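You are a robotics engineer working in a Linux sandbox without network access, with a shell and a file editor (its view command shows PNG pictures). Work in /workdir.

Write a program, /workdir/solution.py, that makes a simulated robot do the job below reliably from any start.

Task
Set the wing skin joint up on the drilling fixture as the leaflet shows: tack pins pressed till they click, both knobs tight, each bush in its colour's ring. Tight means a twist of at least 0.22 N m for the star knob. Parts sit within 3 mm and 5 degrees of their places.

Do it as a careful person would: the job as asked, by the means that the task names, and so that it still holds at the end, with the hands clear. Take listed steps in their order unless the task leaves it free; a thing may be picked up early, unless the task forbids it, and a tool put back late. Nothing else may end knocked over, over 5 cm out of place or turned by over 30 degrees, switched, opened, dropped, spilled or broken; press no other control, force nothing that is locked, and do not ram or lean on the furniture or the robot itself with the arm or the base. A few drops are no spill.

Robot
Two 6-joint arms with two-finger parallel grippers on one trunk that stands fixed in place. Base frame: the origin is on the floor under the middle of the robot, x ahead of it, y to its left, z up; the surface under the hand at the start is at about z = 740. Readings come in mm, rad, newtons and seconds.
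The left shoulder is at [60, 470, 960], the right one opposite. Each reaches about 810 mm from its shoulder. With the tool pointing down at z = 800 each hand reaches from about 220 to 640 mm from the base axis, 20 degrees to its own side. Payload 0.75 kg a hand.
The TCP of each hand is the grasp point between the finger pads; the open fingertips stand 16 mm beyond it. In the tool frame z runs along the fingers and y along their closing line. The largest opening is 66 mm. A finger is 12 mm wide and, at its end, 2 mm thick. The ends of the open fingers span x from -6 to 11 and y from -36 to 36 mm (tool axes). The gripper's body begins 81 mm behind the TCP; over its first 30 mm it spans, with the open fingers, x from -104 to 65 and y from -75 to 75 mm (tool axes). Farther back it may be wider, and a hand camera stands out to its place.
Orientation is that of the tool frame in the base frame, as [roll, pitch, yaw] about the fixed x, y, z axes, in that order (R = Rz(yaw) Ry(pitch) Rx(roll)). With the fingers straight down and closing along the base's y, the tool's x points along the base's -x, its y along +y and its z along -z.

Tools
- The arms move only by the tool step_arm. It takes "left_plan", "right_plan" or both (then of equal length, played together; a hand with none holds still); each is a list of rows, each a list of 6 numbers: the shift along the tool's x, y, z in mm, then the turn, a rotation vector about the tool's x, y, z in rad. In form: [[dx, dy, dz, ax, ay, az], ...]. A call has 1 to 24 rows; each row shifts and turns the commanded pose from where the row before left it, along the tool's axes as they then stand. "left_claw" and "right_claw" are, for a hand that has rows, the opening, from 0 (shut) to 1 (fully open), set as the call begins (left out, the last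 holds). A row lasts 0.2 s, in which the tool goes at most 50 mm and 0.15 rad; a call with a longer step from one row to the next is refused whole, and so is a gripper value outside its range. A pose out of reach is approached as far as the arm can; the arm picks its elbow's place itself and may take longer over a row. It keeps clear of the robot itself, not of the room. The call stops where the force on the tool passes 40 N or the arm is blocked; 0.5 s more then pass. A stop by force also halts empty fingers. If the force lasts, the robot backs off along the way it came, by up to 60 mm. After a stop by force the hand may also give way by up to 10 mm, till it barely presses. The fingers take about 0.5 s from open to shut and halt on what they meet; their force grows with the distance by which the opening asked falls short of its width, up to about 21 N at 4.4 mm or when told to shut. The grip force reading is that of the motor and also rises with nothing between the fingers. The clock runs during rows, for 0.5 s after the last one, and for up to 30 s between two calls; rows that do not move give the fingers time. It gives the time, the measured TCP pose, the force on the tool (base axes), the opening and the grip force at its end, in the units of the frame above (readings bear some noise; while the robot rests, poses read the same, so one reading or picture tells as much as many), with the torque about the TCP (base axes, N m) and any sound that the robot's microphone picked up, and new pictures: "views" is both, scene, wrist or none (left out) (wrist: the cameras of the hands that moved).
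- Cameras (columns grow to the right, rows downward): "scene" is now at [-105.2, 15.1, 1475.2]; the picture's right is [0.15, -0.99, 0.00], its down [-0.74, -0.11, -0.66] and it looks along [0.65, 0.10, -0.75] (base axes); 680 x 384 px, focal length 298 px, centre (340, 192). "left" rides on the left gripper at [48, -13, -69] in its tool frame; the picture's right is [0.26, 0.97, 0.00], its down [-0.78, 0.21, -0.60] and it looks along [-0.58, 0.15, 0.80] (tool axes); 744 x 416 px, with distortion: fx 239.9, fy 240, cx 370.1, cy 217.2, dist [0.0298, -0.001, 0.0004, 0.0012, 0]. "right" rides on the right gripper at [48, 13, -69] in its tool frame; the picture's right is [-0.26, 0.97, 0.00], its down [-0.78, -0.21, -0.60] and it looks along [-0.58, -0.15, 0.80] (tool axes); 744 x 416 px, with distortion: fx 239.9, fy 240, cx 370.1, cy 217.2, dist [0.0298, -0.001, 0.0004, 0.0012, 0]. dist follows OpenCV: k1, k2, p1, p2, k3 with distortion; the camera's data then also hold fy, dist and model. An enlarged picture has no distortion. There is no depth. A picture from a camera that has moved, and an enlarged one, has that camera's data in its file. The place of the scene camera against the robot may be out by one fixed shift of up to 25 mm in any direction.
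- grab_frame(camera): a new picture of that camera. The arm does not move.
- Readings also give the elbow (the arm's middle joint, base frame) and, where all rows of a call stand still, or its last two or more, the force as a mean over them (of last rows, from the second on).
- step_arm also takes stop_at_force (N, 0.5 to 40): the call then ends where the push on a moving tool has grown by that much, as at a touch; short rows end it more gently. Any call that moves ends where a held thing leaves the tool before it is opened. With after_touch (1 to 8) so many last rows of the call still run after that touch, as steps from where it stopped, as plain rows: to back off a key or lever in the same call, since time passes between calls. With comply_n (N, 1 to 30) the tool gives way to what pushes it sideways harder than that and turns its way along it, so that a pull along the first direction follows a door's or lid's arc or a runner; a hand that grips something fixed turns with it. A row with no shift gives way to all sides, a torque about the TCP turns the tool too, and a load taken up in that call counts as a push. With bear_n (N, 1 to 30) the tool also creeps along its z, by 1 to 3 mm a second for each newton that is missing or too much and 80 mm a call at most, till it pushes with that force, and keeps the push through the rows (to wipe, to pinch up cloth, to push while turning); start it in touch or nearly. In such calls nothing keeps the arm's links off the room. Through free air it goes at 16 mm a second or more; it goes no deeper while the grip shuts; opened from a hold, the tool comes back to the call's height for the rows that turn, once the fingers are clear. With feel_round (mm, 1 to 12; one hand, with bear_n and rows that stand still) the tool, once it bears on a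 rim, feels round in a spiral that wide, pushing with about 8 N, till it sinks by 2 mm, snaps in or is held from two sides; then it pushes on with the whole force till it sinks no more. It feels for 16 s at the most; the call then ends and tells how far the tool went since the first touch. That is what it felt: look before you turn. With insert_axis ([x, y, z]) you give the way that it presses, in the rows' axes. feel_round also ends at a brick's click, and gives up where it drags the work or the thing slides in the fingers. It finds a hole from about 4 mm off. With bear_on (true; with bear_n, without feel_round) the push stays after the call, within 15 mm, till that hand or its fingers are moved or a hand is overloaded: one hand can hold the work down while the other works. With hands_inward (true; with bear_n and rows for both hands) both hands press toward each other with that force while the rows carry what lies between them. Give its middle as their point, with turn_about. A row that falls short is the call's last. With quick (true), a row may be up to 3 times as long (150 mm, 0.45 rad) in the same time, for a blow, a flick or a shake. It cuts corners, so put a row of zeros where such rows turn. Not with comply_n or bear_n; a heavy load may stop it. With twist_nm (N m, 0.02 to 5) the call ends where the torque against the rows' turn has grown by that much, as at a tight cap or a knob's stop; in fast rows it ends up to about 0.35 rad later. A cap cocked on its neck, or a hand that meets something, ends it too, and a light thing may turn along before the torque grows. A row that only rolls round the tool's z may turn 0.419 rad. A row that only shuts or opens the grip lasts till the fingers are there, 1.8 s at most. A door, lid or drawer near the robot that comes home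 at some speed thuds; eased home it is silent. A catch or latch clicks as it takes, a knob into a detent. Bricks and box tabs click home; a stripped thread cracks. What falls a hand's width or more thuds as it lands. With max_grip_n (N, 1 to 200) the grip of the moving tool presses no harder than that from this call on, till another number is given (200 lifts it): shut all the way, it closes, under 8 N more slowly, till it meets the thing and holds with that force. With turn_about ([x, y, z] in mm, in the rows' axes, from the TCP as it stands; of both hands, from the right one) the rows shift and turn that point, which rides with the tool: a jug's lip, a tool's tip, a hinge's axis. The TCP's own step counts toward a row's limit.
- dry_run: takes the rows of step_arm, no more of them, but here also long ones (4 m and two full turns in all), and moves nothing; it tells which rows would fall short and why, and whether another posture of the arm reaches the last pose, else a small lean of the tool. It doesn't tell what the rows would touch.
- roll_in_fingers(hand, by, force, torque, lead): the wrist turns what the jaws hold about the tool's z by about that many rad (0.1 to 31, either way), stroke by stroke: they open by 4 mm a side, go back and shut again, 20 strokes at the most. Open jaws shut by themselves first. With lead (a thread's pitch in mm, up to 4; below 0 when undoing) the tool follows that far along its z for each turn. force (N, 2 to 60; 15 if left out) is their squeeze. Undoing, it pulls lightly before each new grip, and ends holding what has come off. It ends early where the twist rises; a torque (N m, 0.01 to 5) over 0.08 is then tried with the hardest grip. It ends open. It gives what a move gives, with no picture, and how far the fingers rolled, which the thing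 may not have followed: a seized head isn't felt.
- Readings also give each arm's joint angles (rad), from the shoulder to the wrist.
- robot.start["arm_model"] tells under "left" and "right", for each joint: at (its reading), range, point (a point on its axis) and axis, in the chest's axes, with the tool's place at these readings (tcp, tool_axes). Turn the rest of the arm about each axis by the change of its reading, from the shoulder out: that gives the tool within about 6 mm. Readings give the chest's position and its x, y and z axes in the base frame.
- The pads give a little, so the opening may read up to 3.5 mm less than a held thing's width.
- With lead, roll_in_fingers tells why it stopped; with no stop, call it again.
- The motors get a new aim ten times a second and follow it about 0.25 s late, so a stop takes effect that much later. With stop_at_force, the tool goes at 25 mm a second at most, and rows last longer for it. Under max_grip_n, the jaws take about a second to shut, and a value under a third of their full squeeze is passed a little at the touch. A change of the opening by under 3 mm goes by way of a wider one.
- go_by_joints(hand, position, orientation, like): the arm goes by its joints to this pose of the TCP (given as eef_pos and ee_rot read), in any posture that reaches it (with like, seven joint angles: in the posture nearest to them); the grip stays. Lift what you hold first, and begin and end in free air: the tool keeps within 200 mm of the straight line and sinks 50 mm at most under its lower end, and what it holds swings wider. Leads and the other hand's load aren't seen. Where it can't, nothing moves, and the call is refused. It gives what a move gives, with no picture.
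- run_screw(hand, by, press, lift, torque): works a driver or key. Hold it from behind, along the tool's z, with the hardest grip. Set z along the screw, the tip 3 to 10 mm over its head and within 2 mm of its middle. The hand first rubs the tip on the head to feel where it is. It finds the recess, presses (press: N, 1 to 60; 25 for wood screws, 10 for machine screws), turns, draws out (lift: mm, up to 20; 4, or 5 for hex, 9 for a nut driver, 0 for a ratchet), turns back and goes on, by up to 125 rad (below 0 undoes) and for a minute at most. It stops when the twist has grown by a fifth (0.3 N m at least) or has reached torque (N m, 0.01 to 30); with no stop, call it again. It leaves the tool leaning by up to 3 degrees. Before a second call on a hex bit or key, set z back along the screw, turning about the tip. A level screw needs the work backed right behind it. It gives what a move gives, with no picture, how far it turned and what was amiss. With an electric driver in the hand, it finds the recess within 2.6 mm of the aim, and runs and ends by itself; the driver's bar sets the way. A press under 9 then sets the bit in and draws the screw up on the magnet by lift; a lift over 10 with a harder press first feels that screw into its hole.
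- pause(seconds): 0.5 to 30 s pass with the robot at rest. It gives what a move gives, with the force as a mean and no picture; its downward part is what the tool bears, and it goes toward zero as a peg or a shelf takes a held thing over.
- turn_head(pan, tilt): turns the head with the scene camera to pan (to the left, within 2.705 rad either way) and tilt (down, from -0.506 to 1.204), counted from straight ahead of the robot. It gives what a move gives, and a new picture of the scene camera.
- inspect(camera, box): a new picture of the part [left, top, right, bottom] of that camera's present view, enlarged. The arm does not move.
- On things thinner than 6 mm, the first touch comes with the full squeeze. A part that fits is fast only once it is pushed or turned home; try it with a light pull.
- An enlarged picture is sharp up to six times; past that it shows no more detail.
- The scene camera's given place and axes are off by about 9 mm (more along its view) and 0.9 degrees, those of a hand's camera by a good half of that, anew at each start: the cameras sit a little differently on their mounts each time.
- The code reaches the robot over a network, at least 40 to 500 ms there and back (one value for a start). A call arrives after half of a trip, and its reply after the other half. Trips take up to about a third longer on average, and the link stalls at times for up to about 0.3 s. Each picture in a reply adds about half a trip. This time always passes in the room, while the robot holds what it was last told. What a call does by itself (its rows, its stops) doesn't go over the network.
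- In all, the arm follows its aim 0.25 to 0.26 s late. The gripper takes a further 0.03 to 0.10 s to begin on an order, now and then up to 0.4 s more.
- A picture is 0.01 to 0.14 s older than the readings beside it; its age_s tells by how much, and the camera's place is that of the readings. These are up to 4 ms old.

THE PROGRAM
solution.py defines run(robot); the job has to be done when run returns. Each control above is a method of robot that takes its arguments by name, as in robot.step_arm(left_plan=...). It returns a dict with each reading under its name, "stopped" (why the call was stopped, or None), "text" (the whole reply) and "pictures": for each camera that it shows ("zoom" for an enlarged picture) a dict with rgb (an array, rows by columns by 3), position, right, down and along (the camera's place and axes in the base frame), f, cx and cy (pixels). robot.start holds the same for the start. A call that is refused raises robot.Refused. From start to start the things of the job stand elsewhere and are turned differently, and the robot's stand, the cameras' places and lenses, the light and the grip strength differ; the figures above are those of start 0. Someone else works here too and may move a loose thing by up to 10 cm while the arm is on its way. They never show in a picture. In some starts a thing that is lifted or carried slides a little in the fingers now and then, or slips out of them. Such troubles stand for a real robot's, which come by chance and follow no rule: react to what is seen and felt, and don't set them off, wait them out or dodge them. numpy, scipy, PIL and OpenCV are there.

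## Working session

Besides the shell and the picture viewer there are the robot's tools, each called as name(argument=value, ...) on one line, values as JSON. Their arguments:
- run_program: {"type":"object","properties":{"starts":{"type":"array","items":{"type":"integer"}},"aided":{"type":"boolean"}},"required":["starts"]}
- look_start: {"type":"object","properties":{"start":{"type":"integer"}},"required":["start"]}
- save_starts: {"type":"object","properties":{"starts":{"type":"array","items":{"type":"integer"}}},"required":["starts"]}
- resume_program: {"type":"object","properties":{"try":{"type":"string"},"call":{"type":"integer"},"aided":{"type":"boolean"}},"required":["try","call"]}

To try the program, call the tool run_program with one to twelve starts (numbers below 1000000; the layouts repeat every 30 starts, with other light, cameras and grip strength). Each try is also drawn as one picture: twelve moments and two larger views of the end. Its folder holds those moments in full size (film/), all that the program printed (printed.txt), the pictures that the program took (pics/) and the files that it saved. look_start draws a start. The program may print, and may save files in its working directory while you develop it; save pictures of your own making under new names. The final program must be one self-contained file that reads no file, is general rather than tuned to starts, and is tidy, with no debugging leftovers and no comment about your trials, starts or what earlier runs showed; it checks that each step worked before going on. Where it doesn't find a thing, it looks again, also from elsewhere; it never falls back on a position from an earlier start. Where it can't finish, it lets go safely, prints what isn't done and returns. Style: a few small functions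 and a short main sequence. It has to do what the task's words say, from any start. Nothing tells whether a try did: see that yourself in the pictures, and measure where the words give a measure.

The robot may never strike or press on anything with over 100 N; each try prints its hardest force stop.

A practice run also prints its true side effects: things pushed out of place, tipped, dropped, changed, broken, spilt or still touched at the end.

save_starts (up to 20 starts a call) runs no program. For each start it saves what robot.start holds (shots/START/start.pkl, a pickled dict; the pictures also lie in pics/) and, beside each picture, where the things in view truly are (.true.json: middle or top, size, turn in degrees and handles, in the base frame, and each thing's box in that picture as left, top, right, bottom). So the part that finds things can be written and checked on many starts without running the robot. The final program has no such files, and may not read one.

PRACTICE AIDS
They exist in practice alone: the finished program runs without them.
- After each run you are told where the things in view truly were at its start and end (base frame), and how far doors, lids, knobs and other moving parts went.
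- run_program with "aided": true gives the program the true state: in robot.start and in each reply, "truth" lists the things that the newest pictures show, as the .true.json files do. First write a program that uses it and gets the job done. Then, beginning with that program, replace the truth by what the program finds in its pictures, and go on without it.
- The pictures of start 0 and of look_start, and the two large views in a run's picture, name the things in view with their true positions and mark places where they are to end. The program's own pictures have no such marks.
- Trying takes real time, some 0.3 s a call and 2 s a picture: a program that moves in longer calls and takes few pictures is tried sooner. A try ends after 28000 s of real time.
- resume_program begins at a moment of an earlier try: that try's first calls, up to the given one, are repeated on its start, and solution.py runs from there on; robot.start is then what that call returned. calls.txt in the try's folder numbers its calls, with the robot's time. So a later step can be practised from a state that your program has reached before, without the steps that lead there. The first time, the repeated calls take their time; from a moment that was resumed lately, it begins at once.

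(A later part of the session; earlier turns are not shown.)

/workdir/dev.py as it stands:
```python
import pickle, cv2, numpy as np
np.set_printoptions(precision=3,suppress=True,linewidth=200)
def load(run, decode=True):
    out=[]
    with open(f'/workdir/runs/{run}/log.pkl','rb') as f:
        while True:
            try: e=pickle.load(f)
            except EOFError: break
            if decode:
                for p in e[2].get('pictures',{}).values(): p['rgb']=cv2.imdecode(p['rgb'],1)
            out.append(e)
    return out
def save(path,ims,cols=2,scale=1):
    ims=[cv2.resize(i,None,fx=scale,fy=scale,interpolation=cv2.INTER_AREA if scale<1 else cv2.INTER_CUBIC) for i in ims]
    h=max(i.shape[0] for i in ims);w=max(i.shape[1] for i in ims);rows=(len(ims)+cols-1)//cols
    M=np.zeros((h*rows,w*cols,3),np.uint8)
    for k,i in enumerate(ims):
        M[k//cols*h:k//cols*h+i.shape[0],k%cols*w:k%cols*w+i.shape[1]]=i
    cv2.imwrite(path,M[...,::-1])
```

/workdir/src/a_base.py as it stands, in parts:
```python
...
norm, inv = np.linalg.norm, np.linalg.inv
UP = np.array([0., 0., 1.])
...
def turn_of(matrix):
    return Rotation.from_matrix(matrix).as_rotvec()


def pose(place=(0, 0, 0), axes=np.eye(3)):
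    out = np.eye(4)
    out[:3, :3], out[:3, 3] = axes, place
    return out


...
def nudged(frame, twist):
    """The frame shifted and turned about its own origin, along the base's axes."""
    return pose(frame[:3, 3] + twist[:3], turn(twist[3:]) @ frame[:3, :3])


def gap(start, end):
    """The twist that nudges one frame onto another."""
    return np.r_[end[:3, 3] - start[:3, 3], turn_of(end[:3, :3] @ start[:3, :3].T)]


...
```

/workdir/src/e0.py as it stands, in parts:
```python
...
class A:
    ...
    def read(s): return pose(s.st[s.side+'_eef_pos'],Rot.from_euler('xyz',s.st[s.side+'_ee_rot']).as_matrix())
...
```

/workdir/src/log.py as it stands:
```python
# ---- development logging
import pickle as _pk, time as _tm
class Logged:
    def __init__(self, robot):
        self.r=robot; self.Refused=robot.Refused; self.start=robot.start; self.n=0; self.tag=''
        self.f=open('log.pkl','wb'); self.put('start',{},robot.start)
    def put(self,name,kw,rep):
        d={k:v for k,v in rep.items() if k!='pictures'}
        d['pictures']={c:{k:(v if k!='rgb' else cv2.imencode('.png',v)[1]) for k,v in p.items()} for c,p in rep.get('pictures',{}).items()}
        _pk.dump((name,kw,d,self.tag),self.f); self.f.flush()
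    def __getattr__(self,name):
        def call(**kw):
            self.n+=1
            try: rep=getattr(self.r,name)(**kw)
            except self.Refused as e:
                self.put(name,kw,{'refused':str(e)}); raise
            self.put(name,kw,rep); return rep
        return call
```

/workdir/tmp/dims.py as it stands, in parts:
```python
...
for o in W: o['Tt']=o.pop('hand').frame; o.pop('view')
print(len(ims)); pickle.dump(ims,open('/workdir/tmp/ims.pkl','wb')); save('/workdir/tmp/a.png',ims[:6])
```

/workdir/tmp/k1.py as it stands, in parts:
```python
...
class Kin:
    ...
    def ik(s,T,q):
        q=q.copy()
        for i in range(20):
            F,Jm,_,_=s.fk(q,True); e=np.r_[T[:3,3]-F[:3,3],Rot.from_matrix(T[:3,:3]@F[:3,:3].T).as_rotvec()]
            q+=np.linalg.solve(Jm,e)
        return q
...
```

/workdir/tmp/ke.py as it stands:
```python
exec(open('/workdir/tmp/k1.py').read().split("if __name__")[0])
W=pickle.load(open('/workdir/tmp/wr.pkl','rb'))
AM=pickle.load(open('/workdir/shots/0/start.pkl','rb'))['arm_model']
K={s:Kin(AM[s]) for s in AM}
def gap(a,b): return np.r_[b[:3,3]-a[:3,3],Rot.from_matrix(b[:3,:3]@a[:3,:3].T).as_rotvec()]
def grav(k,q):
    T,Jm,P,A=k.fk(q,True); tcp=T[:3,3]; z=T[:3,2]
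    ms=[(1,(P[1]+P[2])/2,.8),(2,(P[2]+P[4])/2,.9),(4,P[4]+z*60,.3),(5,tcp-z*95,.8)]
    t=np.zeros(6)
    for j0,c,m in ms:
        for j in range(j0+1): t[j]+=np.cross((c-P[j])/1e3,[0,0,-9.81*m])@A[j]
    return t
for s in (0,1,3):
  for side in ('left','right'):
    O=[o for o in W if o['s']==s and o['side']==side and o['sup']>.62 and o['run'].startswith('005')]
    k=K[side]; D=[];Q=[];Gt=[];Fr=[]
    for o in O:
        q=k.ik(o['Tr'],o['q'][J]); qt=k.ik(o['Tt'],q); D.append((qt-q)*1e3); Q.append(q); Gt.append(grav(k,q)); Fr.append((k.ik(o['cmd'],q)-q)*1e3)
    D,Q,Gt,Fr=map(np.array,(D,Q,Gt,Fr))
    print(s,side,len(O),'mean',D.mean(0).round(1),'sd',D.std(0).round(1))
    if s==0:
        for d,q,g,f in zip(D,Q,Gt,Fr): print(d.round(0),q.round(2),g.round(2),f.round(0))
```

```bash
cd /workdir; export OMP_NUM_THREADS=1 OPENBLAS_NUM_THREADS=1; python - <<'E'
exec(open('/workdir/tmp/ke.py').read().split("for s in (0,1,3)")[0])
L=load('005_start3',False); k=K['left']; prev=None
for i,(name,kw,d,tag) in enumerate(L):
    if name!='step_arm' or tag[0]!='left' or not 62<i<103: continue
    Tr=pose(d['left_eef_pos'],Rot.from_euler('xyz',d['left_ee_rot']).as_matrix()); q0=np.array(d['left_joint angles'])[J]
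    q=k.ik(Tr,q0); qc=k.ik(tag[1],q0)
    if prev is None: prev=q; pc=qc
    print(i,round(d['time_s'],1),'dcmd',((qc-pc)*1e3).round(1),'dq',((q-prev)*1e3).round(1),'lag',((qc-q)*1e3).round(0),d['left_ft_force']); prev=q;pc=qc
print(L[80][2]['left_eef_pos'],L[80][2]['left_ee_rot'],L[80][2]['text'])
E
grep -h -B3 -A3 737 shots/10/pics/000_scene.true.json | python -c "
import sys,json
for t in json.load(sys.stdin)['things']:
    if t['tilt']: print(t)"
```

```text
63 102.5 dcmd [0. 0. 0. 0. 0. 0.] dq [0. 0. 0. 0. 0. 0.] lag [-6. -3.  6. -9. -8. -0.] [-11.8, 7.5, -1.1]
65 105.0 dcmd [ 193.5 -422.6  750.   -79.  -723.1  908.9] dq [ 181.8 -406.   741.9  -70.  -722.9  889.1] lag [  6. -20.  14. -19.  -9.  20.] [7.6, -6.3, -2.7]
66 105.9 dcmd [ 0.  0. -0. -0. -0.  0.] dq [ 0.  -0.6  3.5 -2.9 -4.7  0.6] lag [  6. -19.  10. -16.  -4.  19.] [7.9, -7.4, -2.5]
67 106.8 dcmd [ 0.  0. -0.  0.  0.  0.] dq [ 0.2 -0.2  0.3 -0.1 -0.1  0.3] lag [  6. -19.  10. -16.  -4.  19.] [8.9, -8.3, -2.5]
68 107.7 dcmd [0. 0. 0. 0. 0. 0.] dq [ 0.  -0.6  0.5 -0.   0.   0. ] lag [  6. -18.   9. -15.  -4.  19.] [6.2, -7.1, -1.1]
69 108.7 dcmd [0. 0. 0. 0. 0. 0.] dq [ 0.2 -0.2  0.3 -0.1 -0.1  0.3] lag [  5. -18.   9. -15.  -4.  19.] [8.2, -6.8, -1.4]
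70 109.6 dcmd [-1.8  1.9 -3.1  1.3  1.  -2.8] dq [ 0.2 -0.2  0.3 -0.1 -0.1  0.3] lag [  3. -16.   6. -14.  -3.  16.] [5.3, -4.9, -2.8]
71 110.5 dcmd [-1.8  1.9 -3.1  1.3  1.1 -2.7] dq [-0.2 -0.9  0.8  2.4  1.9 -2.1] lag [  2. -13.   2. -15.  -3.  15.] [2.6, -2.3, -3.2]
72 111.4 dcmd [-1.8  1.9 -3.1  1.3  1.1 -2.7] dq [ 0.  -0.6  0.2  1.7  0.3 -1.4] lag [  0. -11.  -1. -15.  -3.  14.] [1.3, -3.1, -3.5]
73 112.3 dcmd [-1.8  1.9 -3.1  1.3  1.1 -2.7] dq [-0.8  0.4 -3.2  2.9  4.6 -3.2] lag [ -1.  -9.  -1. -17.  -6.  14.] [-3.3, 4.5, -2.8]
74 113.2 dcmd [-1.8  1.9 -3.1  1.3  1.1 -2.7] dq [ 0.3 -0.8 -0.7  0.2 -2.6 -1.8] lag [ -3.  -6.  -4. -16.  -2.  13.] [-4.5, 4.1, -2.1]
75 114.1 dcmd [-1.7  1.9 -3.1  1.3  1.1 -2.7] dq [-0.4  0.6 -3.3  2.   3.5 -4. ] lag [ -4.  -5.  -4. -17.  -5.  14.] [-5.4, 4.6, -2.1]
76 115.0 dcmd [-1.7  1.9 -3.1  1.3  1.1 -2.7] dq [-2.5 -0.6 -1.3 -2.  -1.   1.1] lag [ -4.  -3.  -5. -13.  -3.  11.] [-5.6, 4.1, -2.3]
77 116.0 dcmd [ 1.7 -1.9  3.1 -1.3 -1.1  2.7] dq [ 0.   0.2 -2.3 -0.1  1.2  0. ] lag [ -2.  -5.   0. -15.  -5.  13.] [-1.2, 0.3, -0.5]
78 116.9 dcmd [ 1.7 -1.9  3.1 -1.3 -1.1  2.7] dq [-0.2  0.  -0.4  0.1  0.4 -0.3] lag [  0.  -7.   4. -16.  -7.  16.] [-0.6, 0.7, -1.9]
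79 117.8 dcmd [ 1.8 -1.9  3.1 -1.3 -1.1  2.7] dq [ 0.1 -0.3  0.3 -0.5 -2.   0.5] lag [  2.  -8.   6. -17.  -6.  18.] [3.1, -2.5, -0.3]
80 118.7 dcmd [ 1.8 -1.9  3.1 -1.3 -1.1  2.7] dq [-0.3 -0.   0.   0.2 -0.  -0.5] lag [  4. -10.   9. -18.  -7.  22.] [4.2, -3.9, -0.6]
81 119.6 dcmd [ 1.8 -1.9  3.1 -1.3 -1.1  2.7] dq [-0.1  0.1 -0.5 -2.5  0.6  5.6] lag [  6. -12.  13. -17.  -8.  19.] [5.2, -3.9, -0.9]
82 120.5 dcmd [ 1.8 -1.9  3.1 -1.3 -1.1  2.7] dq [ 0.2 -0.2  0.3 -0.1 -0.1  0.3] lag [  7. -14.  16. -18.  -9.  21.] [6.2, -4.5, -1.4]
83 121.4 dcmd [ 1.8 -1.9  3.1 -1.3 -1.   2.8] dq [-0.4 -0.4  2.3 -0.   0.   0.7] lag [  9. -15.  17. -20. -10.  23.] [7.5, -7.8, -1.6]
84 122.3 dcmd [ 0.   1.7  1.1 -0.3 -2.9  0.4] dq [ 0.9  0.3  3.2 -4.  -2.1  4.3] lag [  9. -14.  14. -16. -11.  19.] [7.6, -7.1, -2.4]
85 123.3 dcmd [ 0.   1.7  1.1 -0.3 -2.9  0.4] dq [-0.1 -0.6  3.8  4.1 -6.7 -3.3] lag [  9. -12.  12. -20.  -7.  23.] [7.1, -5.7, -1.3]
86 124.2 dcmd [ 0.   1.8  1.1 -0.3 -2.8  0.4] dq [ 0.1 -0.4  1.2 -0.7 -2.8  0.6] lag [  9. -10.  12. -20.  -7.  23.] [6.2, -5.9, -1.0]
87 125.1 dcmd [ 0.   1.8  1.1 -0.3 -2.8  0.4] dq [ 0.5 -0.5  1.3 -1.2 -3.8  1.4] lag [  8.  -7.  11. -19.  -6.  22.] [5.6, -4.0, 0.8]
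88 126.1 dcmd [ 0.   1.8  1.1 -0.3 -2.8  0.4] dq [ 0.3 -0.1  0.4 -1.4 -2.2  2.3] lag [  8.  -5.  12. -18.  -7.  20.] [4.1, -3.0, 0.7]
89 127.0 dcmd [ 0.   1.8  1.1 -0.3 -2.8  0.4] dq [ 2.   0.6 -0.5 -6.8  0.6 10.2] lag [  6.  -4.  14. -12. -11.  10.] [3.2, -1.7, 1.3]
90 127.9 dcmd [ 0.   1.8  1.1 -0.3 -2.8  0.4] dq [ 0.5 -0.2  0.7 -0.7 -0.4 -0.8] lag [  5.  -2.  14. -11. -13.  11.] [3.1, -1.6, 1.3]
91 128.8 dcmd [-0.  -1.8 -1.1  0.3  2.8 -0.4] dq [ 0.2 -0.   0.4 -0.2 -0.4  0.3] lag [  5.  -4.  13. -11. -10.  11.] [3.2, -1.5, 0.3]
92 129.8 dcmd [-0.  -1.8 -1.1  0.3  2.8 -0.4] dq [ 0.2 -0.2  0.8  0.2 -0.6  2. ] lag [  5.  -6.  11. -10.  -6.   8.] [4.5, -3.3, -1.0]
93 130.7 dcmd [-0.  -1.8 -1.1  0.3  2.8 -0.4] dq [-0.5  0.2 -0.5  2.6  3.1 -4.4] lag [  5.  -8.  10. -13.  -7.  12.] [2.4, -2.1, -1.8]
94 131.6 dcmd [-0.  -1.8 -1.1  0.3  2.8 -0.4] dq [ 0.1 -0.4  0.5  0.5  1.9 -0.3] lag [  5.  -9.   9. -13.  -6.  12.] [2.2, -0.7, -2.1]
95 132.5 dcmd [-0.  -1.8 -1.1  0.3  2.8 -0.4] dq [-0.4 -0.3  0.2  0.8  2.  -1.1] lag [  6. -10.   7. -13.  -5.  13.] [3.4, -2.5, -3.2]
96 133.4 dcmd [-0.  -1.7 -1.1  0.3  2.9 -0.4] dq [ 1.1 -0.3  0.3 -3.5  2.4  3.9] lag [  5. -12.   6. -10.  -4.   9.] [1.8, -1.1, -2.7]
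97 134.3 dcmd [-0.  -1.7 -1.1  0.3  2.9 -0.4] dq [ 0.3 -0.2 -0.7  0.5  2.9 -0.2] lag [  4. -13.   5. -10.  -4.   8.] [2.4, -2.8, -3.2]
98 137.2 dcmd [-0.  0. -0.  0.  0. -0.] dq [ 0.3 -0.5 -0.3 -0.1  0.9  0.4] lag [  4. -13.   6. -10.  -5.   8.] [2.9, -3.2, -2.4]
99 140.1 dcmd [0. 0. 0. 0. 0. 0.] dq [ 0.3 -0.5 -0.3 -0.1  0.9  0.4] lag [  4. -12.   6.  -9.  -6.   8.] [2.6, -2.2, -2.1]
100 143.0 dcmd [ 0. -0.  0.  0. -0.  0.] dq [ 0.5 -1.6  2.4 -1.3 -3.7  1.5] lag [  3. -11.   4.  -8.  -2.   6.] [3.0, -2.5, -2.9]
101 146.6 dcmd [-818.8 -469.2 -137.5   79.6 1002.7 -174.4] dq [-832.  -490.7 -111.8   93.9  996.6 -185.3] lag [ 16.  11. -22. -22.   4.  17.] [-8.8, -0.6, -6.3]
102 149.9 dcmd [-1288.2     9.2    -9.9    -0.1     0.7   -88.2] dq [-1273.5    35.3   -10.6    -8.6     6.4   -79.5] lag [  2. -15. -21. -14.  -2.   8.] [-1.8, -7.9, -5.8]
[403.6, 119.1, 877.5] [-3.135, 0.391, 2.438] time_s: 118.7
left_eef_pos: [403.6, 119.1, 877.5]
left_ee_rot: [-3.135, 0.391, 2.438]
left_ft_force: [4.2, -3.9, -0.6]
left_wrist_torque: [0.1, 0.13, -0.07]
left_grip_width: 65.9
left_gripper_force: 0.1
left_joint angles: [0.81, 0.356, 0.0, 1.77, -0.058, 0.628, 0.143]
left_elbow: [168.4, 355.9, 1221.2]
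right_eef_pos: [150.2, -775.1, 1074.4]
right_ee_rot: [3.119, -0.023, 1.943]
right_ft_force: [0.1, 1.1, 0.0]
right_wrist_torque: [0.02, -0.02, 0.01]
right_grip_width: 65.9
right_gripper_force: 0.0
right_joint angles: [-1.295, -0.119, 0.0, 1.66, 0.019, 1.627, -0.096]
right_elbow: [67.6, -492.1, 1263.8]
left joints allow a turn about the tool's z of: [3.142, -2.793]
chest position: [-0.1, 0.0, 959.8]
chest axes: [[1.0, 0.0, 0.0], [0.0, 1.0, 0.0], [0.0, 0.0, 1.0]]
head pan, tilt: [0.0, 0.878]
{'name': 'yellow slip bush', 'centre': [478.0, -199.0, 761.0], 'size': [20.0, 20.0, 42.0], 'yaw': -11.0, 'tilt': 20, 'foot_top_z': [737.0, 785.0], 'box': [439, 169, 446, 181]}
```

```bash
cd /workdir; cat > src/d_kin.py <<'E'
# ---------------------------------------------------------------- kinematics

UPPER, ELBOW_BEND, FOREARM, HAND = 305.85, .1961, 300., 199.75
LOWEST, HIGHEST = np.array([-3., -1.75, .1, -2.9, .12, -2.95]), np.array([3., 1.17, 3., 2.9, 2.1, 2.95])


def about(axis, angle):
    c, s = np.cos(angle), np.sin(angle)
    return np.array([[c, 0, s], [0, 1, 0], [-s, 0, c]] if axis == 'y' else [[c, -s, 0], [s, c, 0], [0, 0, 1]])


def links(shoulder, q):
    """The frames of the six joints, and the tool's."""
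    frames, frame = [], pose(shoulder)
    offsets = (0 * UP, 0 * UP, UPPER * about('y', ELBOW_BEND)[:, 2], 0 * UP, FOREARM * UP, 0 * UP)
    for axis, angle, offset in zip('zyyzyz', q, offsets):
        frame = frame @ pose(offset, about(axis, angle))
        frames.append(frame)
    return frames + [frame @ pose(HAND * UP)]


def jacobian(shoulder, q):
    *frames, tool = links(shoulder, q)
    axes = np.array([frame[:3, column] for frame, column in zip(frames, (2, 1, 1, 2, 1, 2))])
    return np.c_[np.cross(axes, [tool[:3, 3] - frame[:3, 3] for frame in frames]), axes].T


def joints_for(shoulder, tool):
    """The joint angles for a tool frame, elbow up, and the distance from the shoulder to the wrist."""
    x, y, z = wrist = tool[:3, 3] - HAND * tool[:3, 2] - shoulder
    stretch = norm(wrist)
    inner = np.arccos(np.clip((UPPER ** 2 + stretch ** 2 - FOREARM ** 2) / (2 * UPPER * stretch), -1, 1))
    outer = np.arccos(np.clip((stretch ** 2 - UPPER ** 2 - FOREARM ** 2) / (2 * UPPER * FOREARM), -1, 1))
    q = [np.arctan2(y, x), np.arctan2(np.hypot(x, y), z) - inner - ELBOW_BEND, outer + ELBOW_BEND]
    r = (about('z', q[0]) @ about('y', q[1] + q[2])).T @ tool[:3, :3]
    q += [np.arctan2(r[1, 2], r[0, 2]), np.arccos(np.clip(r[2, 2], -1, 1)), np.arctan2(r[2, 1], -r[2, 0])]
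    return np.array(q), stretch


def hand_axes(heading, lean):
    """Fingers down, leaning forward along the heading, with the camera on their near side."""
    return about('z', heading) @ about('y', np.pi - lean)
E
cat > src/e3.py <<'E'
def run(robot):
    import sys; sys.stdout=open('out.txt','w',buffering=1)
    robot=Logged(robot)
    L,R=A(robot,'left'),A(robot,'right')
    S=np.array([60,470,960.])
    L.go(pose([480,100,900],hand_axes(-1.0,.35)),hold=3)
    q=joints_for(S,L.cmd)[0]
    def go(j,d,n=1):
        q[j]+=d*1e-3; L.go(links(S,q)[-1],n=n)
    for j in range(6):
        go(j,-40,3); go(j,40,3)
        for k in range(4): go(j,0)
        for k in range(26): go(j,-1.)
        for k in range(10): go(j,4,4)
        for k in range(6): go(j,-4,1)
E
cat src/a_base.py src/d_kin.py src/log.py src/e0.py src/e3.py > solution.py
python - <<'E'
exec(open('/workdir/src/a_base.py').read());exec(open('/workdir/src/d_kin.py').read())
import pickle
d=pickle.load(open('/workdir/shots/0/start.pkl','rb'))
for s,y in(('left',470),('right',-470)):
    T=pose(d[s+'_eef_pos'],Rotation.from_euler('xyz',d[s+'_ee_rot']).as_matrix()); S=np.array([60,y,960.]); q,st=joints_for(S,T); print(q,d[s+'_joint angles'],gap(T,links(S,q)[-1]).round(4))
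print(hand_axes(0,.3))
E
```

```text
[-0.98044037  0.6476062   0.85249162 -0.00284086  1.66585962 -0.97593417] [0.981, 0.648, 0.0, 0.852, 0.002, 1.665, 0.974] [ 0. -0.  0. -0. -0.  0.]
[ 0.67065154 -0.03184208  1.61337202  0.00161426  1.57918309  0.66897225] [0.67, -0.031, 0.0, 1.613, 0.002, 1.58, 0.667] [-0.  0.  0.  0. -0.  0.]
[[-0.95533649  0.          0.29552021]
 [ 0.          1.          0.        ]
 [-0.29552021  0.         -0.95533649]]
```

run_program(starts=[1,2])

```text
start 1: the program ran to its end; ended at 261 s after 289 calls; force stops 0; side effects: none; picture: runs/007_start1/film.png
truly, at the start (base frame, mm): backing board middle [328.0, 390.0, 748.0], turned -86.0 degrees; skin panel middle [564.0, 279.0, 752.0], turned 4.0 degrees; skin panel middle [508.0, 394.0, 752.0], turned -2.0 degrees; primed splice stringer middle [337.0, 45.0, 752.0], turned -79.0 degrees; drill jig bar middle [453.0, -220.0, 746.0], turned -1.0 degrees; blue slip bush middle [635.0, -478.0, 761.0], turned 38.0 degrees; blue slip bush middle [448.0, -430.0, 761.0], turned 12.0 degrees; yellow slip bush middle [659.0, -132.0, 761.0], turned 162.0 degrees; yellow slip bush middle [693.0, -401.0, 761.0], turned 135.0 degrees; white slip bush middle [340.0, -324.0, 761.0], turned -33.0 degrees; white slip bush middle [565.0, -151.0, 761.0], turned -128.0 degrees; brass spacer middle [298.0, -372.0, 752.0], turned 50.0 degrees; brass spacer middle [296.0, -459.0, 752.0], turned -121.0 degrees; copper tack pin middle [423.0, -320.0, 784.0], turned -90.0 degrees; copper tack pin middle [423.0, -370.0, 784.0], turned -90.0 degrees; copper tack pin middle [469.0, -320.0, 784.0], turned -90.0 degrees
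truly, at the end (base frame, mm): backing board middle [328.0, 390.0, 748.0], turned -86.0 degrees; skin panel middle [564.0, 279.0, 752.0], turned 4.0 degrees; skin panel middle [508.0, 394.0, 752.0], turned -2.0 degrees; primed splice stringer middle [337.0, 45.0, 752.0], turned -79.0 degrees; drill jig bar middle [453.0, -220.0, 746.0], turned -1.0 degrees; blue slip bush middle [635.0, -478.0, 761.0], turned 38.0 degrees; blue slip bush middle [448.0, -430.0, 761.0], turned 12.0 degrees; yellow slip bush middle [659.0, -132.0, 761.0], turned 162.0 degrees; yellow slip bush middle [693.0, -401.0, 761.0], turned 135.0 degrees; white slip bush middle [340.0, -324.0, 761.0], turned -33.0 degrees; white slip bush middle [565.0, -151.0, 761.0], turned -128.0 degrees; brass spacer middle [298.0, -372.0, 752.0], turned 50.0 degrees; brass spacer middle [296.0, -459.0, 752.0], turned -121.0 degrees; copper tack pin middle [423.0, -320.0, 784.0], turned -90.0 degrees; copper tack pin middle [423.0, -370.0, 784.0], turned -90.0 degrees; copper tack pin middle [469.0, -320.0, 784.0], turned -90.0 degrees

start 2: the program ran to its end; ended at 325 s after 289 calls; force stops 0; side effects: none; picture: runs/007_start2/film.png
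truly, at the start (base frame, mm): backing board middle [270.0, 431.0, 748.0], turned 88.0 degrees; skin panel middle [436.0, 269.0, 752.0], turned -5.0 degrees; skin panel middle [452.0, 398.0, 752.0], turned 0.0 degrees; primed splice stringer middle [291.0, -38.0, 752.0], turned -75.0 degrees; drill jig bar middle [414.0, -270.0, 746.0], turned 0.0 degrees; blue slip bush middle [582.0, -101.0, 761.0], turned 170.0 degrees; blue slip bush middle [514.0, -202.0, 761.0], turned -116.0 degrees; yellow slip bush middle [469.0, -326.0, 761.0], turned -2.0 degrees; yellow slip bush middle [603.0, -146.0, 761.0], turned -139.0 degrees; white slip bush middle [626.0, -472.0, 761.0], turned 47.0 degrees; white slip bush middle [704.0, -329.0, 761.0], turned -83.0 degrees; brass spacer middle [360.0, -614.0, 752.0], turned 103.0 degrees; brass spacer middle [306.0, -387.0, 752.0], turned 107.0 degrees; copper tack pin middle [373.0, -370.0, 784.0], turned -90.0 degrees; copper tack pin middle [373.0, -420.0, 784.0], turned -90.0 degrees; copper tack pin middle [419.0, -370.0, 784.0], turned -90.0 degrees
truly, at the end (base frame, mm): backing board middle [270.0, 431.0, 748.0], turned 88.0 degrees; skin panel middle [436.0, 269.0, 752.0], turned -5.0 degrees; skin panel middle [452.0, 398.0, 752.0], turned 0.0 degrees; primed splice stringer middle [291.0, -38.0, 752.0], turned -75.0 degrees; drill jig bar middle [414.0, -270.0, 746.0], turned 0.0 degrees; blue slip bush middle [582.0, -101.0, 761.0], turned 170.0 degrees; blue slip bush middle [514.0, -202.0, 761.0], turned -116.0 degrees; yellow slip bush middle [469.0, -326.0, 761.0], turned -2.0 degrees; yellow slip bush middle [603.0, -146.0, 761.0], turned -139.0 degrees; white slip bush middle [626.0, -472.0, 761.0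], turned 47.0 degrees; white slip bush middle [704.0, -329.0, 761.0], turned -83.0 degrees; brass spacer middle [360.0, -614.0, 752.0], turned 103.0 degrees; brass spacer middle [306.0, -387.0, 752.0], turned 107.0 degrees; copper tack pin middle [373.0, -370.0, 784.0], turned -90.0 degrees; copper tack pin middle [373.0, -420.0, 784.0], turned -90.0 degrees; copper tack pin middle [419.0, -370.0, 784.0], turned -90.0 degrees
```

```bash
cd /workdir; export OMP_NUM_THREADS=1; python -c "import matplotlib" ; cat > tmp/p3.py <<'E'
import sys; sys.path.insert(0,'/workdir')
from dev import *
exec(open('/workdir/src/a_base.py').read());exec(open('/workdir/src/d_kin.py').read())
S=np.array([60,470,960.]); ims=[]
for run in ('007_start1','007_start2'):
    L=load(run,False)[2:]
    Q=[];C=[];E=[]
    for name,kw,d,tag in L:
        Tr=pose(d['left_eef_pos'],Rotation.from_euler('xyz',d['left_ee_rot']).as_matrix()); Q.append(joints_for(S,Tr)[0]);C.append(joints_for(S,tag[1])[0])
    Q=np.array(Q)*1e3;C=np.array(C)*1e3
    for j in range(6):
        im=np.full((260,490,3),255,np.uint8); c=C[48*j+1:48*j+48,j];q=Q[48*j+1:48*j+48,j]; q=q-c[0];c=c-c[0]
        for y in range(-40,30,10): cv2.line(im,(0,100-y*4),(490,100-y*4),(210,210,210))
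        for a,col in ((c,(0,0,255)),(q,(255,0,0)),(c-q,(0,150,0))):
            p=np.c_[np.arange(len(a))*10+10,100-a*4].astype(int); cv2.polylines(im,[p],False,col)
            for x in p: cv2.circle(im,tuple(x),2,col,-1)
        cv2.putText(im,f'j{j+1}',(5,250),0,.7,(0,0,0)); ims.append(im)
    print(C[0]/1e3)
save('/workdir/tmp/a.png',ims,3)
E
python tmp/p3.py
```

```text
[-0.724  0.559  1.334 -0.134  0.919  0.38 ]
[-0.724  0.559  1.334 -0.134  0.919  0.38 ]Traceback (most recent call last):
  File "<string>", line 1, in <module>
    import matplotlib
ModuleNotFoundError: No module named 'matplotlib'
```

View /workdir/tmp/a.png

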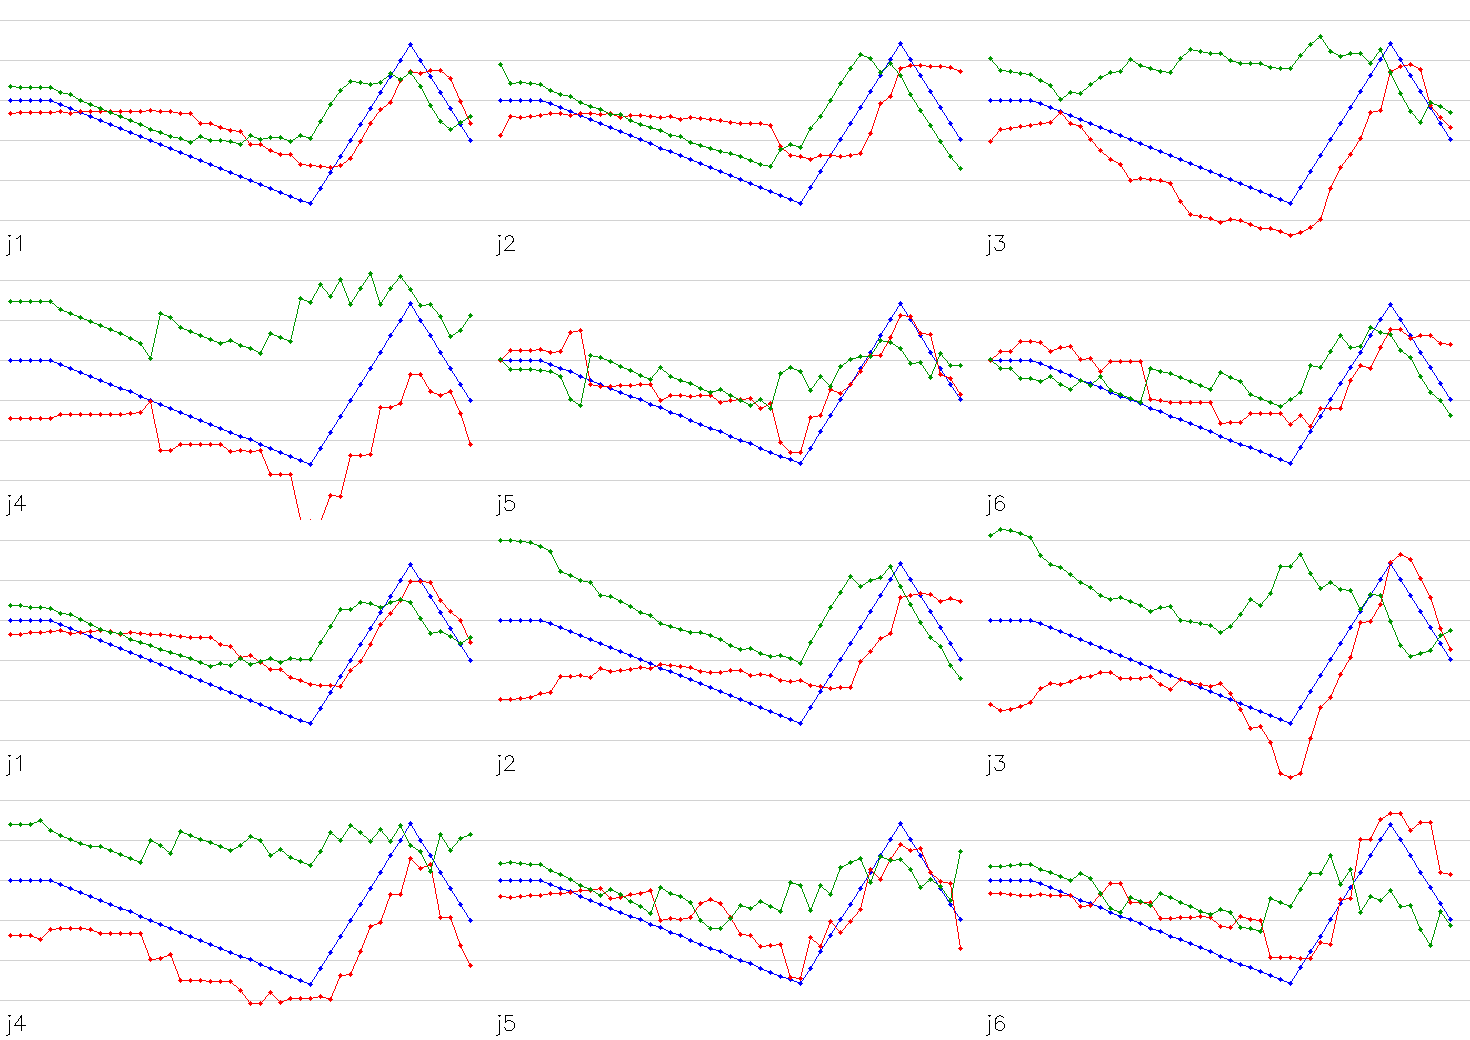

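```bash
cd /workdir; export OMP_NUM_THREADS=1; cat > tmp/p4.py <<'E'
import sys; sys.path.insert(0,'/workdir')
from dev import *
exec(open('/workdir/src/a_base.py').read());exec(open('/workdir/src/d_kin.py').read())
S=np.array([60,470,960.]); ims=[]
L=load(sys.argv[1],False)[2:]
for i in range(int(sys.argv[2]),int(sys.argv[3])):
    name,kw,d,tag=L[i]
    Tr=pose(d['left_eef_pos'],Rotation.from_euler('xyz',d['left_ee_rot']).as_matrix()); q=np.array(d['left_joint angles'])[[0,1,3,4,5,6]]*[-1,1,1,-1,1,-1]
    qc=joints_for(S,tag[1])[0]; e=gap(Tr,tag[1])
    if i==int(sys.argv[2]): q0=qc
    print(i,((q-q0)*1e3).round(0).astype(int),((qc-q0)*1e3).round(0).astype(int),e[:3].round(1),(e[3:]*1e3).round(0),d['left_ft_force'],d['left_wrist_torque'])
E
python tmp/p4.py 007_start1 97 128;python tmp/p4.py 007_start1 146 178
```

```text
97 [ -1  16 -11  -9   6   4] [0 0 0 0 0 0] [0.  2.  5.2] [ -0. -12.   1.] [11.0, -9.3, 0.2] [0.13, 0.04, -0.03]
98 [-1 15 -8 -9  4  4] [0 0 0 0 0 0] [0.7 1.6 5.8] [ -1. -14.   1.] [11.0, -8.5, -1.6] [0.13, 0.11, -0.05]
99 [-1 15 -8 -9  4  4] [0 0 0 0 0 0] [0.7 1.5 5.8] [ -1. -14.   1.] [10.8, -9.2, -1.6] [0.11, 0.12, -0.01]
100 [-1 15 -8 -9  4  4] [0 0 0 0 0 0] [0.8 1.5 5.7] [ -1. -14.   1.] [10.0, -7.8, -1.6] [0.13, 0.13, -0.01]
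101 [-1 15 -8 -9  4  4] [0 0 0 0 0 0] [0.8 1.4 5.7] [ -1. -14.   1.] [8.9, -8.2, -1.4] [0.11, 0.07, 0.07]
102 [-1 15 -6 -9  4  4] [ 0  0 -1  0  0  0] [1.1 1.2 6. ] [ -2. -15.   1.] [9.3, -7.9, -0.2] [0.17, 0.09, 0.01]
103 [-1 15 -6 -9  4  4] [ 0  0 -2  0  0  0] [1.3 0.9 6.3] [ -3. -16.   1.] [8.6, -8.0, -1.6] [0.09, 0.06, 0.04]
104 [-1 13 -6 -9  4  4] [ 0  0 -3  0  0  0] [1.7 0.7 6.6] [ -1. -15.   1.] [6.2, -5.5, -2.1] [-0.01, -0.09, 0.02]
105 [-1 13 -6 -9  8  4] [ 0  0 -4  0  0  0] [2.2 0.2 6.9] [ -4. -20.   0.] [0.0, 0.5, -2.7] [-0.04, -0.1, 0.03]
106 [-1 13 -6 -9  8  4] [ 0  0 -5  0  0  0] [2.3 0.1 7.1] [ -5. -20.   0.] [-0.4, 0.3, -2.3] [-0.08, -0.11, 0.01]
107 [-1 13 -9 -9 13  4] [ 0  0 -6  0  0  0] [2.8 0.1 6.6] [ -7. -22.   2.] [-4.0, 2.9, -2.5] [-0.08, -0.1, 0.02]
108 [ -1  13 -13  -9  15   4] [ 0  0 -7  0  0  0] [2.3 0.5 5.7] [ -5. -21.   2.] [-5.0, 4.1, -4.0] [-0.06, -0.07, 0.02]
109 [ -1  13 -16  -7  15   4] [ 0  0 -8  0  0  0] [1.8 0.5 5. ] [ -5. -18.   3.] [-5.9, 4.6, -3.3] [-0.09, -0.04, 0.01]
110 [ -1  13 -16  -7  15   4] [ 0  0 -9  0  0  0] [1.9 0.5 5.2] [ -6. -19.   3.] [-5.9, 4.3, -3.0] [-0.08, -0.04, 0.0]
111 [ -1  13 -20  -7  16   4] [  0   0 -10   0   0   0] [1.9 0.7 4.8] [ -6. -20.   3.] [-5.5, 4.5, -3.9] [-0.11, -0.07, -0.02]
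112 [ -1  13 -20  -6  13   4] [  0   0 -11   0   0   0] [1.3 0.4 4.6] [ -7. -16.   3.] [1.3, -0.5, -1.2] [0.06, 0.16, -0.09]
113 [ -1  13 -22  -6  13   4] [  0   0 -12   0   0   0] [1.4 0.3 4.7] [ -8. -15.   2.] [-2.8, 2.6, -2.1] [-0.03, 0.01, -0.03]
114 [ -1  13 -22  -4  13   2] [  0   0 -13   0   0   0] [1.3 0.3 4.8] [ -7. -15.   3.] [-4.6, 6.0, -2.2] [-0.08, -0.11, -0.03]
115 [ -1  13 -22  -4  13   2] [  0   0 -14   0   0   0] [1.5 0.3 5.1] [ -8. -15.   3.] [-5.6, 5.1, -2.6] [-0.08, -0.05, -0.06]
116 [ -1  13 -27  -4  16   2] [  0   0 -15   0   0   0] [1.3 0.5 3.9] [ -8. -15.   5.] [-6.1, 6.5, -2.5] [-0.07, -0.09, 0.0]
117 [ -1  13 -30  -4  18   2] [  0   0 -16   0   0   0] [1.  0.8 3.5] [ -7. -15.   5.] [-6.7, 5.8, -3.0] [-0.06, -0.12, -0.02]
118 [ -1  13 -30  -2  11   2] [  0   0 -17   0   0   0] [-0.1  0.9  3.3] [-6. -9.  3.] [-2.5, 1.7, 0.1] [0.06, 0.08, 0.0]
119 [ -1  13 -30  -6  13   2] [  0   0 -18   0   0   0] [0.4 1.1 3.5] [ -3. -13.   4.] [-3.5, 2.8, -1.9] [-0.03, -0.14, 0.02]
120 [ -1  13 -30  -6  13   2] [  0   0 -19   0   0   0] [0.5 1.  3.7] [ -4. -14.   4.] [-3.7, 2.4, -1.8] [-0.03, -0.12, 0.02]
121 [ -1  13 -30  -6  13   2] [  0   0 -20   0   0   0] [0.9 0.7 4. ] [ -5. -14.   4.] [-4.4, 3.7, -1.8] [-0.05, -0.09, 0.03]
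122 [ -1  13 -32  -6  16   2] [  0   0 -21   0   0   0] [1.6 0.6 4.3] [ -7. -16.   5.] [-5.7, 4.4, -2.3] [-0.07, -0.11, 0.02]
123 [ -1  13 -32  -4  10   2] [  0   0 -22   0   0   0] [0.6 1.  4.2] [ -5. -11.   2.] [0.5, -1.0, -2.8] [-0.01, -0.04, 0.0]
124 [ -1  13 -32  -6  13   2] [  0   0 -23   0   0   0] [1.4 0.9 4.9] [ -6. -16.   4.] [-4.3, 3.7, -2.8] [-0.03, -0.13, 0.02]
125 [ -1  13 -32  -6  13   2] [  0   0 -24   0   0   0] [1.5 0.7 5. ] [ -7. -15.   3.] [-5.1, 4.0, -2.8] [0.0, -0.13, 0.01]
126 [ -1  13 -32  -6  13   2] [  0   0 -25   0   0   0] [1.7 0.7 5.2] [ -8. -16.   3.] [-3.9, 3.0, -3.4] [-0.04, -0.1, 0.02]
127 [ -1  13 -34  -6  15   2] [  0   0 -26   0   0   0] [2.  0.5 5.1] [ -8. -18.   4.] [-6.0, 4.3, -3.8] [-0.02, -0.11, 0.03]
146 [ -1   8   2 -14  -1   6] [0 0 0 0 0 0] [2.3 1.2 5.1] [  4. -14.  -0.] [5.9, -6.1, -1.7] [-0.08, -0.03, -0.02]
147 [ -1   8   2 -14  -1   6] [0 0 0 0 0 0] [2.3 1.2 5. ] [  4. -14.  -0.] [7.0, -5.4, -1.9] [-0.09, -0.06, 0.02]
148 [ -1   8   2 -14  -1   6] [0 0 0 0 0 0] [2.4 1.1 4.9] [  4. -14.  -0.] [5.6, -4.3, -2.3] [-0.08, -0.04, 0.0]
149 [ -1   8   2 -14  -1   6] [0 0 0 0 0 0] [2.4 1.1 4.9] [  4. -14.  -0.] [6.3, -4.8, -2.0] [-0.09, -0.03, -0.02]
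150 [ -1   8   2 -14   1   6] [ 0  0  0 -1  0  0] [2.6 0.8 5. ] [  2. -15.   0.] [0.8, -1.5, -3.2] [-0.11, -0.1, 0.04]
151 [ -1   8   2 -14   1   6] [ 0  0  0 -2  0  0] [2.5 0.6 4.8] [  1. -14.   0.] [0.7, -0.9, -2.5] [-0.12, -0.09, 0.02]
152 [ -1   8   2 -14   1   6] [ 0  0  0 -3  0  0] [2.2 0.5 4.9] [  0. -13.   1.] [0.6, -1.1, -2.8] [-0.09, -0.06, 0.01]
153 [ -1   8   2 -14   1   6] [ 0  0  0 -4  0  0] [2.1 0.5 4.7] [ -0. -13.   1.] [1.3, -1.4, -2.2] [-0.1, -0.08, 0.01]
154 [ -1   6   2 -14   1   6] [ 0  0  0 -5  0  0] [1.9 0.4 4.6] [ -1. -12.   1.] [0.4, -1.7, -2.6] [-0.12, -0.06, 0.03]
155 [ -1   6   2 -14   3   6] [ 0  0  0 -6  0  0] [1.9 0.1 4.6] [ -2. -12.   2.] [-5.2, 3.6, -3.4] [-0.07, -0.11, -0.05]
156 [ -1   6   1 -14   3   4] [ 0  0  0 -7  0  0] [ 1.7 -0.1  4.3] [ -3. -11.   2.] [-4.2, 4.0, -2.7] [-0.09, -0.06, -0.01]
157 [ -1   6   1 -14   3   4] [ 0  0  0 -8  0  0] [ 1.5 -0.1  4.2] [ -3. -10.   2.] [2.0, -0.9, 0.5] [0.05, 0.13, -0.06]
158 [ -1   6   1 -13   3   2] [ 0  0  0 -9  0  0] [ 1.2 -0.3  4.1] [ -4. -10.   1.] [-5.9, 4.7, -2.3] [-0.07, 0.0, -0.06]
159 [ -1   6   1 -13   3   2] [  0   0   0 -10   0   0] [ 1.  -0.4  3.9] [-6. -8.  1.] [-6.4, 5.6, -2.7] [-0.1, -0.09, -0.07]
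160 [ -1   6   1 -21   1   4] [  0   0   0 -11   0   0] [1.5 1.3 3.2] [  4. -10.   1.] [0.7, -0.6, -1.4] [0.08, 0.08, 0.07]
161 [ -1   6  -1 -21   1   4] [  0   0   0 -12   0   0] [1.3 1.2 3.1] [  3. -10.   1.] [-3.0, 1.6, -2.9] [-0.1, -0.09, 0.02]
162 [ -1   6  -1 -21   1   4] [  0   0   0 -13   0   0] [1.2 1.2 3. ] [ 2. -8.  1.] [-3.1, 2.1, -1.3] [-0.08, -0.09, 0.05]
163 [ -1   6  -1 -21   1   4] [  0   0   0 -14   0   0] [1.  1.  2.9] [ 1. -8.  1.] [-3.0, 2.9, -2.0] [-0.08, -0.1, -0.02]
164 [ -1   6  -1 -21   1   4] [  0   0   0 -15   0   0] [0.9 0.9 2.9] [ 0. -7.  1.] [-0.7, 0.7, -2.1] [-0.1, -0.1, 0.03]
165 [ -1   6  -1 -21   1   4] [  0   0   0 -16   0   0] [0.8 0.8 2.9] [-0. -6.  2.] [2.8, -2.8, -1.1] [-0.02, -0.01, 0.04]
166 [ -1   6  -1 -21   1   4] [  0   0   0 -17   0   0] [0.7 0.7 2.8] [-1. -6.  2.] [2.3, -2.3, -0.9] [-0.03, 0.02, 0.03]
167 [ -1   6  -1 -21   3   4] [  0   0   0 -18   0   0] [0.9 0.3 2.9] [-2. -7.  5.] [-1.1, 2.4, -2.1] [-0.08, -0.08, -0.02]
168 [ -1   6  -1 -21   3   4] [  0   0   0 -19   0   0] [0.8 0.3 2.8] [-3. -6.  5.] [-0.2, 0.2, -2.7] [-0.11, -0.07, -0.01]
169 [ -1   6  -1 -21   3   4] [  0   0   0 -20   0   0] [ 0.8 -0.   3. ] [-4. -5.  5.] [-0.8, 1.0, -0.9] [-0.1, -0.04, -0.01]
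170 [ -1   6  -1 -21   3   4] [  0   0   0 -21   0   0] [ 0.8 -0.   2.8] [-4. -5.  6.] [-0.3, 1.8, -1.9] [-0.11, -0.04, 0.04]
171 [ -1   6  -5 -28  15   4] [  0   0   0 -22   0   0] [2.2 0.3 2.2] [ -4. -13.   4.] [-5.8, 4.2, -2.6] [0.03, -0.07, 0.03]
172 [ -1   6  -6 -28  15   6] [  0   0   0 -23   0   0] [2.  0.2 2. ] [ -5. -13.   4.] [-5.7, 4.3, -1.5] [-0.04, -0.08, 0.05]
173 [ -1   6  -6 -28  15   6] [  0   0   0 -24   0   0] [1.8 0.2 2. ] [ -5. -12.   5.] [-6.3, 3.9, -2.1] [-0.01, -0.05, 0.04]
174 [ -1   6  -6 -41   8  11] [  0   0   0 -25   0   0] [1.7 2.  1.2] [  5. -11.   7.] [0.7, -1.5, 0.0] [0.13, 0.08, 0.04]
175 [ -1   6  -6 -41   8  11] [  0   0   0 -26   0   0] [1.5 2.  1.2] [  5. -10.   8.] [-0.4, -1.0, 0.3] [0.16, 0.09, 0.05]
176 [ -1   6  -6 -42   8  11] [  0   0   0 -22   0   0] [1.9 2.4 1.1] [  8. -13.   5.] [0.6, -0.9, 0.4] [0.1, 0.09, 0.07]
177 [ -1   6  -6 -34  -3  11] [  0   0   0 -18   0   0] [0.1 3.  0.3] [12. -3.  5.] [5.2, -4.8, 1.3] [0.02, 0.1, 0.05]
```

```bash
cd /workdir; cat > src/e3.py <<'E'
def run(robot):
    import sys; sys.stdout=open('out.txt','w',buffering=1)
    robot=Logged(robot)
    L,R=A(robot,'left'),A(robot,'right')
    print(robot.dry_run(left_plan=[[0,0,0,0,0,0]])); print(robot.dry_run(left_plan=[[0,0,0,0,0,0],[-900,0,0,0,0,0]])['text'])
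    L.cmd[:3,:3]=hand_axes(0,0)
    S=np.array([60,470,960.]); rng=np.random.default_rng(0); res={}
    for trial in range(8):
        T=pose([480,100,900]+rng.uniform(-30,30,3),hand_axes(-1.0+rng.uniform(-.4,.4),rng.uniform(0,.7)))
        L.go(T,hold=1)
        for mode in range(4):
            T=nudged(T,rng.standard_normal(6)*[3,3,3,.01,.01,.01]); E=[]
            for k in range(10):
                e=gap(L.read(),T); E.append(e)
                if mode==0: L.go(nudged(L.cmd,e),n=1)
                if mode==1: L.go(nudged(L.cmd,e*.5),n=1)
                if mode==2: L.go(nudged(L.cmd,e*.7),n=2,hold=3)
                if mode==3:
                    c=nudged(L.cmd,e*.8); rows=[];prev=L.cmd
                    q=joints_for(S,c)[0]
                    for a in (1,-.8,.55,-.3,0):
                        n=links(S,q+a*np.array([8,14,10,10,6,8])*1e-3)[-1]; d=inv(prev)@n; rows.append(np.r_[d[:3,3],turn_of(d[:3,:3])].tolist()); prev=n
                    L.st=robot.step_arm(left_plan=rows); L.cmd=c
            res.setdefault(mode,[]).append(E)
    sys.stdout=sys.__stdout__
    import pickle; pickle.dump(res,open('res.pkl','wb'))
E
cat src/a_base.py src/d_kin.py src/log.py src/e0.py src/e3.py > solution.py
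python - <<'E'
import pickle
for s in range(0,20,2):
    d=pickle.load(open(f'/workdir/shots/{s}/start.pkl','rb')); print([d[a+b] for a in ('left','right') for b in ('_eef_pos','_ee_rot')])
E
```

```text
[[350.6, 35.3, 984.8], [3.123, -0.016, 3.137], [331.0, -254.6, 1058.8], [-3.131, -0.016, -3.14]]
[[352.0, 16.0, 984.1], [3.121, -0.014, 3.137], [423.1, -359.1, 1064.0], [-3.136, -0.019, -3.138]]
[[351.7, 23.2, 984.1], [3.12, -0.014, 3.138], [459.5, -380.6, 1019.9], [-3.136, -0.019, -3.138]]
[[351.8, 19.9, 984.5], [3.121, -0.014, 3.136], [324.9, -264.1, 1117.6], [-3.129, -0.014, -3.14]]
[[349.2, 50.6, 984.9], [3.124, -0.014, 3.136], [311.3, -167.7, 1079.5], [-3.129, -0.012, -3.136]]
[[288.0, -6.8, 984.7], [3.121, -0.01, 3.135], [363.4, -370.1, 1025.1], [-3.133, -0.017, -3.14]]
[[347.8, 58.3, 984.9], [3.122, -0.016, 3.136], [432.2, -364.8, 1037.7], [-3.135, -0.017, 3.141]]
[[352.2, 1.1, 983.4], [3.119, -0.014, 3.135], [391.7, -343.6, 1107.9], [-3.136, -0.016, -3.14]]
[[352.2, 14.5, 984.1], [3.121, -0.014, 3.135], [330.2, -256.7, 1109.7], [-3.129, -0.015, -3.14]]
[[288.3, -9.0, 984.0], [3.119, -0.012, 3.136], [308.9, -341.6, 1076.0], [-3.133, -0.015, -3.14]]
```

run_program(starts=[1])

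```text
start 1: the program ran to its end; ended at 385 s after 330 calls; force stops 0; side effects: none; picture: runs/008_start1/film.png
truly, at the start (base frame, mm): backing board middle [328.0, 390.0, 748.0], turned -86.0 degrees; skin panel middle [564.0, 279.0, 752.0], turned 4.0 degrees; skin panel middle [508.0, 394.0, 752.0], turned -2.0 degrees; primed splice stringer middle [337.0, 45.0, 752.0], turned -79.0 degrees; drill jig bar middle [453.0, -220.0, 746.0], turned -1.0 degrees; blue slip bush middle [635.0, -478.0, 761.0], turned 38.0 degrees; blue slip bush middle [448.0, -430.0, 761.0], turned 12.0 degrees; yellow slip bush middle [659.0, -132.0, 761.0], turned 162.0 degrees; yellow slip bush middle [693.0, -401.0, 761.0], turned 135.0 degrees; white slip bush middle [340.0, -324.0, 761.0], turned -33.0 degrees; white slip bush middle [565.0, -151.0, 761.0], turned -128.0 degrees; brass spacer middle [298.0, -372.0, 752.0], turned 50.0 degrees; brass spacer middle [296.0, -459.0, 752.0], turned -121.0 degrees; copper tack pin middle [423.0, -320.0, 784.0], turned -90.0 degrees; copper tack pin middle [423.0, -370.0, 784.0], turned -90.0 degrees; copper tack pin middle [469.0, -320.0, 784.0], turned -90.0 degrees
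truly, at the end (base frame, mm): backing board middle [328.0, 390.0, 748.0], turned -86.0 degrees; skin panel middle [564.0, 279.0, 752.0], turned 4.0 degrees; skin panel middle [508.0, 394.0, 752.0], turned -2.0 degrees; primed splice stringer middle [337.0, 45.0, 752.0], turned -79.0 degrees; drill jig bar middle [453.0, -220.0, 746.0], turned -1.0 degrees; blue slip bush middle [635.0, -478.0, 761.0], turned 38.0 degrees; blue slip bush middle [448.0, -430.0, 761.0], turned 12.0 degrees; yellow slip bush middle [659.0, -132.0, 761.0], turned 162.0 degrees; yellow slip bush middle [693.0, -401.0, 761.0], turned 135.0 degrees; white slip bush middle [340.0, -324.0, 761.0], turned -33.0 degrees; white slip bush middle [565.0, -151.0, 761.0], turned -128.0 degrees; brass spacer middle [298.0, -372.0, 752.0], turned 50.0 degrees; brass spacer middle [296.0, -459.0, 752.0], turned -121.0 degrees; copper tack pin middle [423.0, -320.0, 784.0], turned -90.0 degrees; copper tack pin middle [423.0, -370.0, 784.0], turned -90.0 degrees; copper tack pin middle [469.0, -320.0, 784.0], turned -90.0 degrees
```

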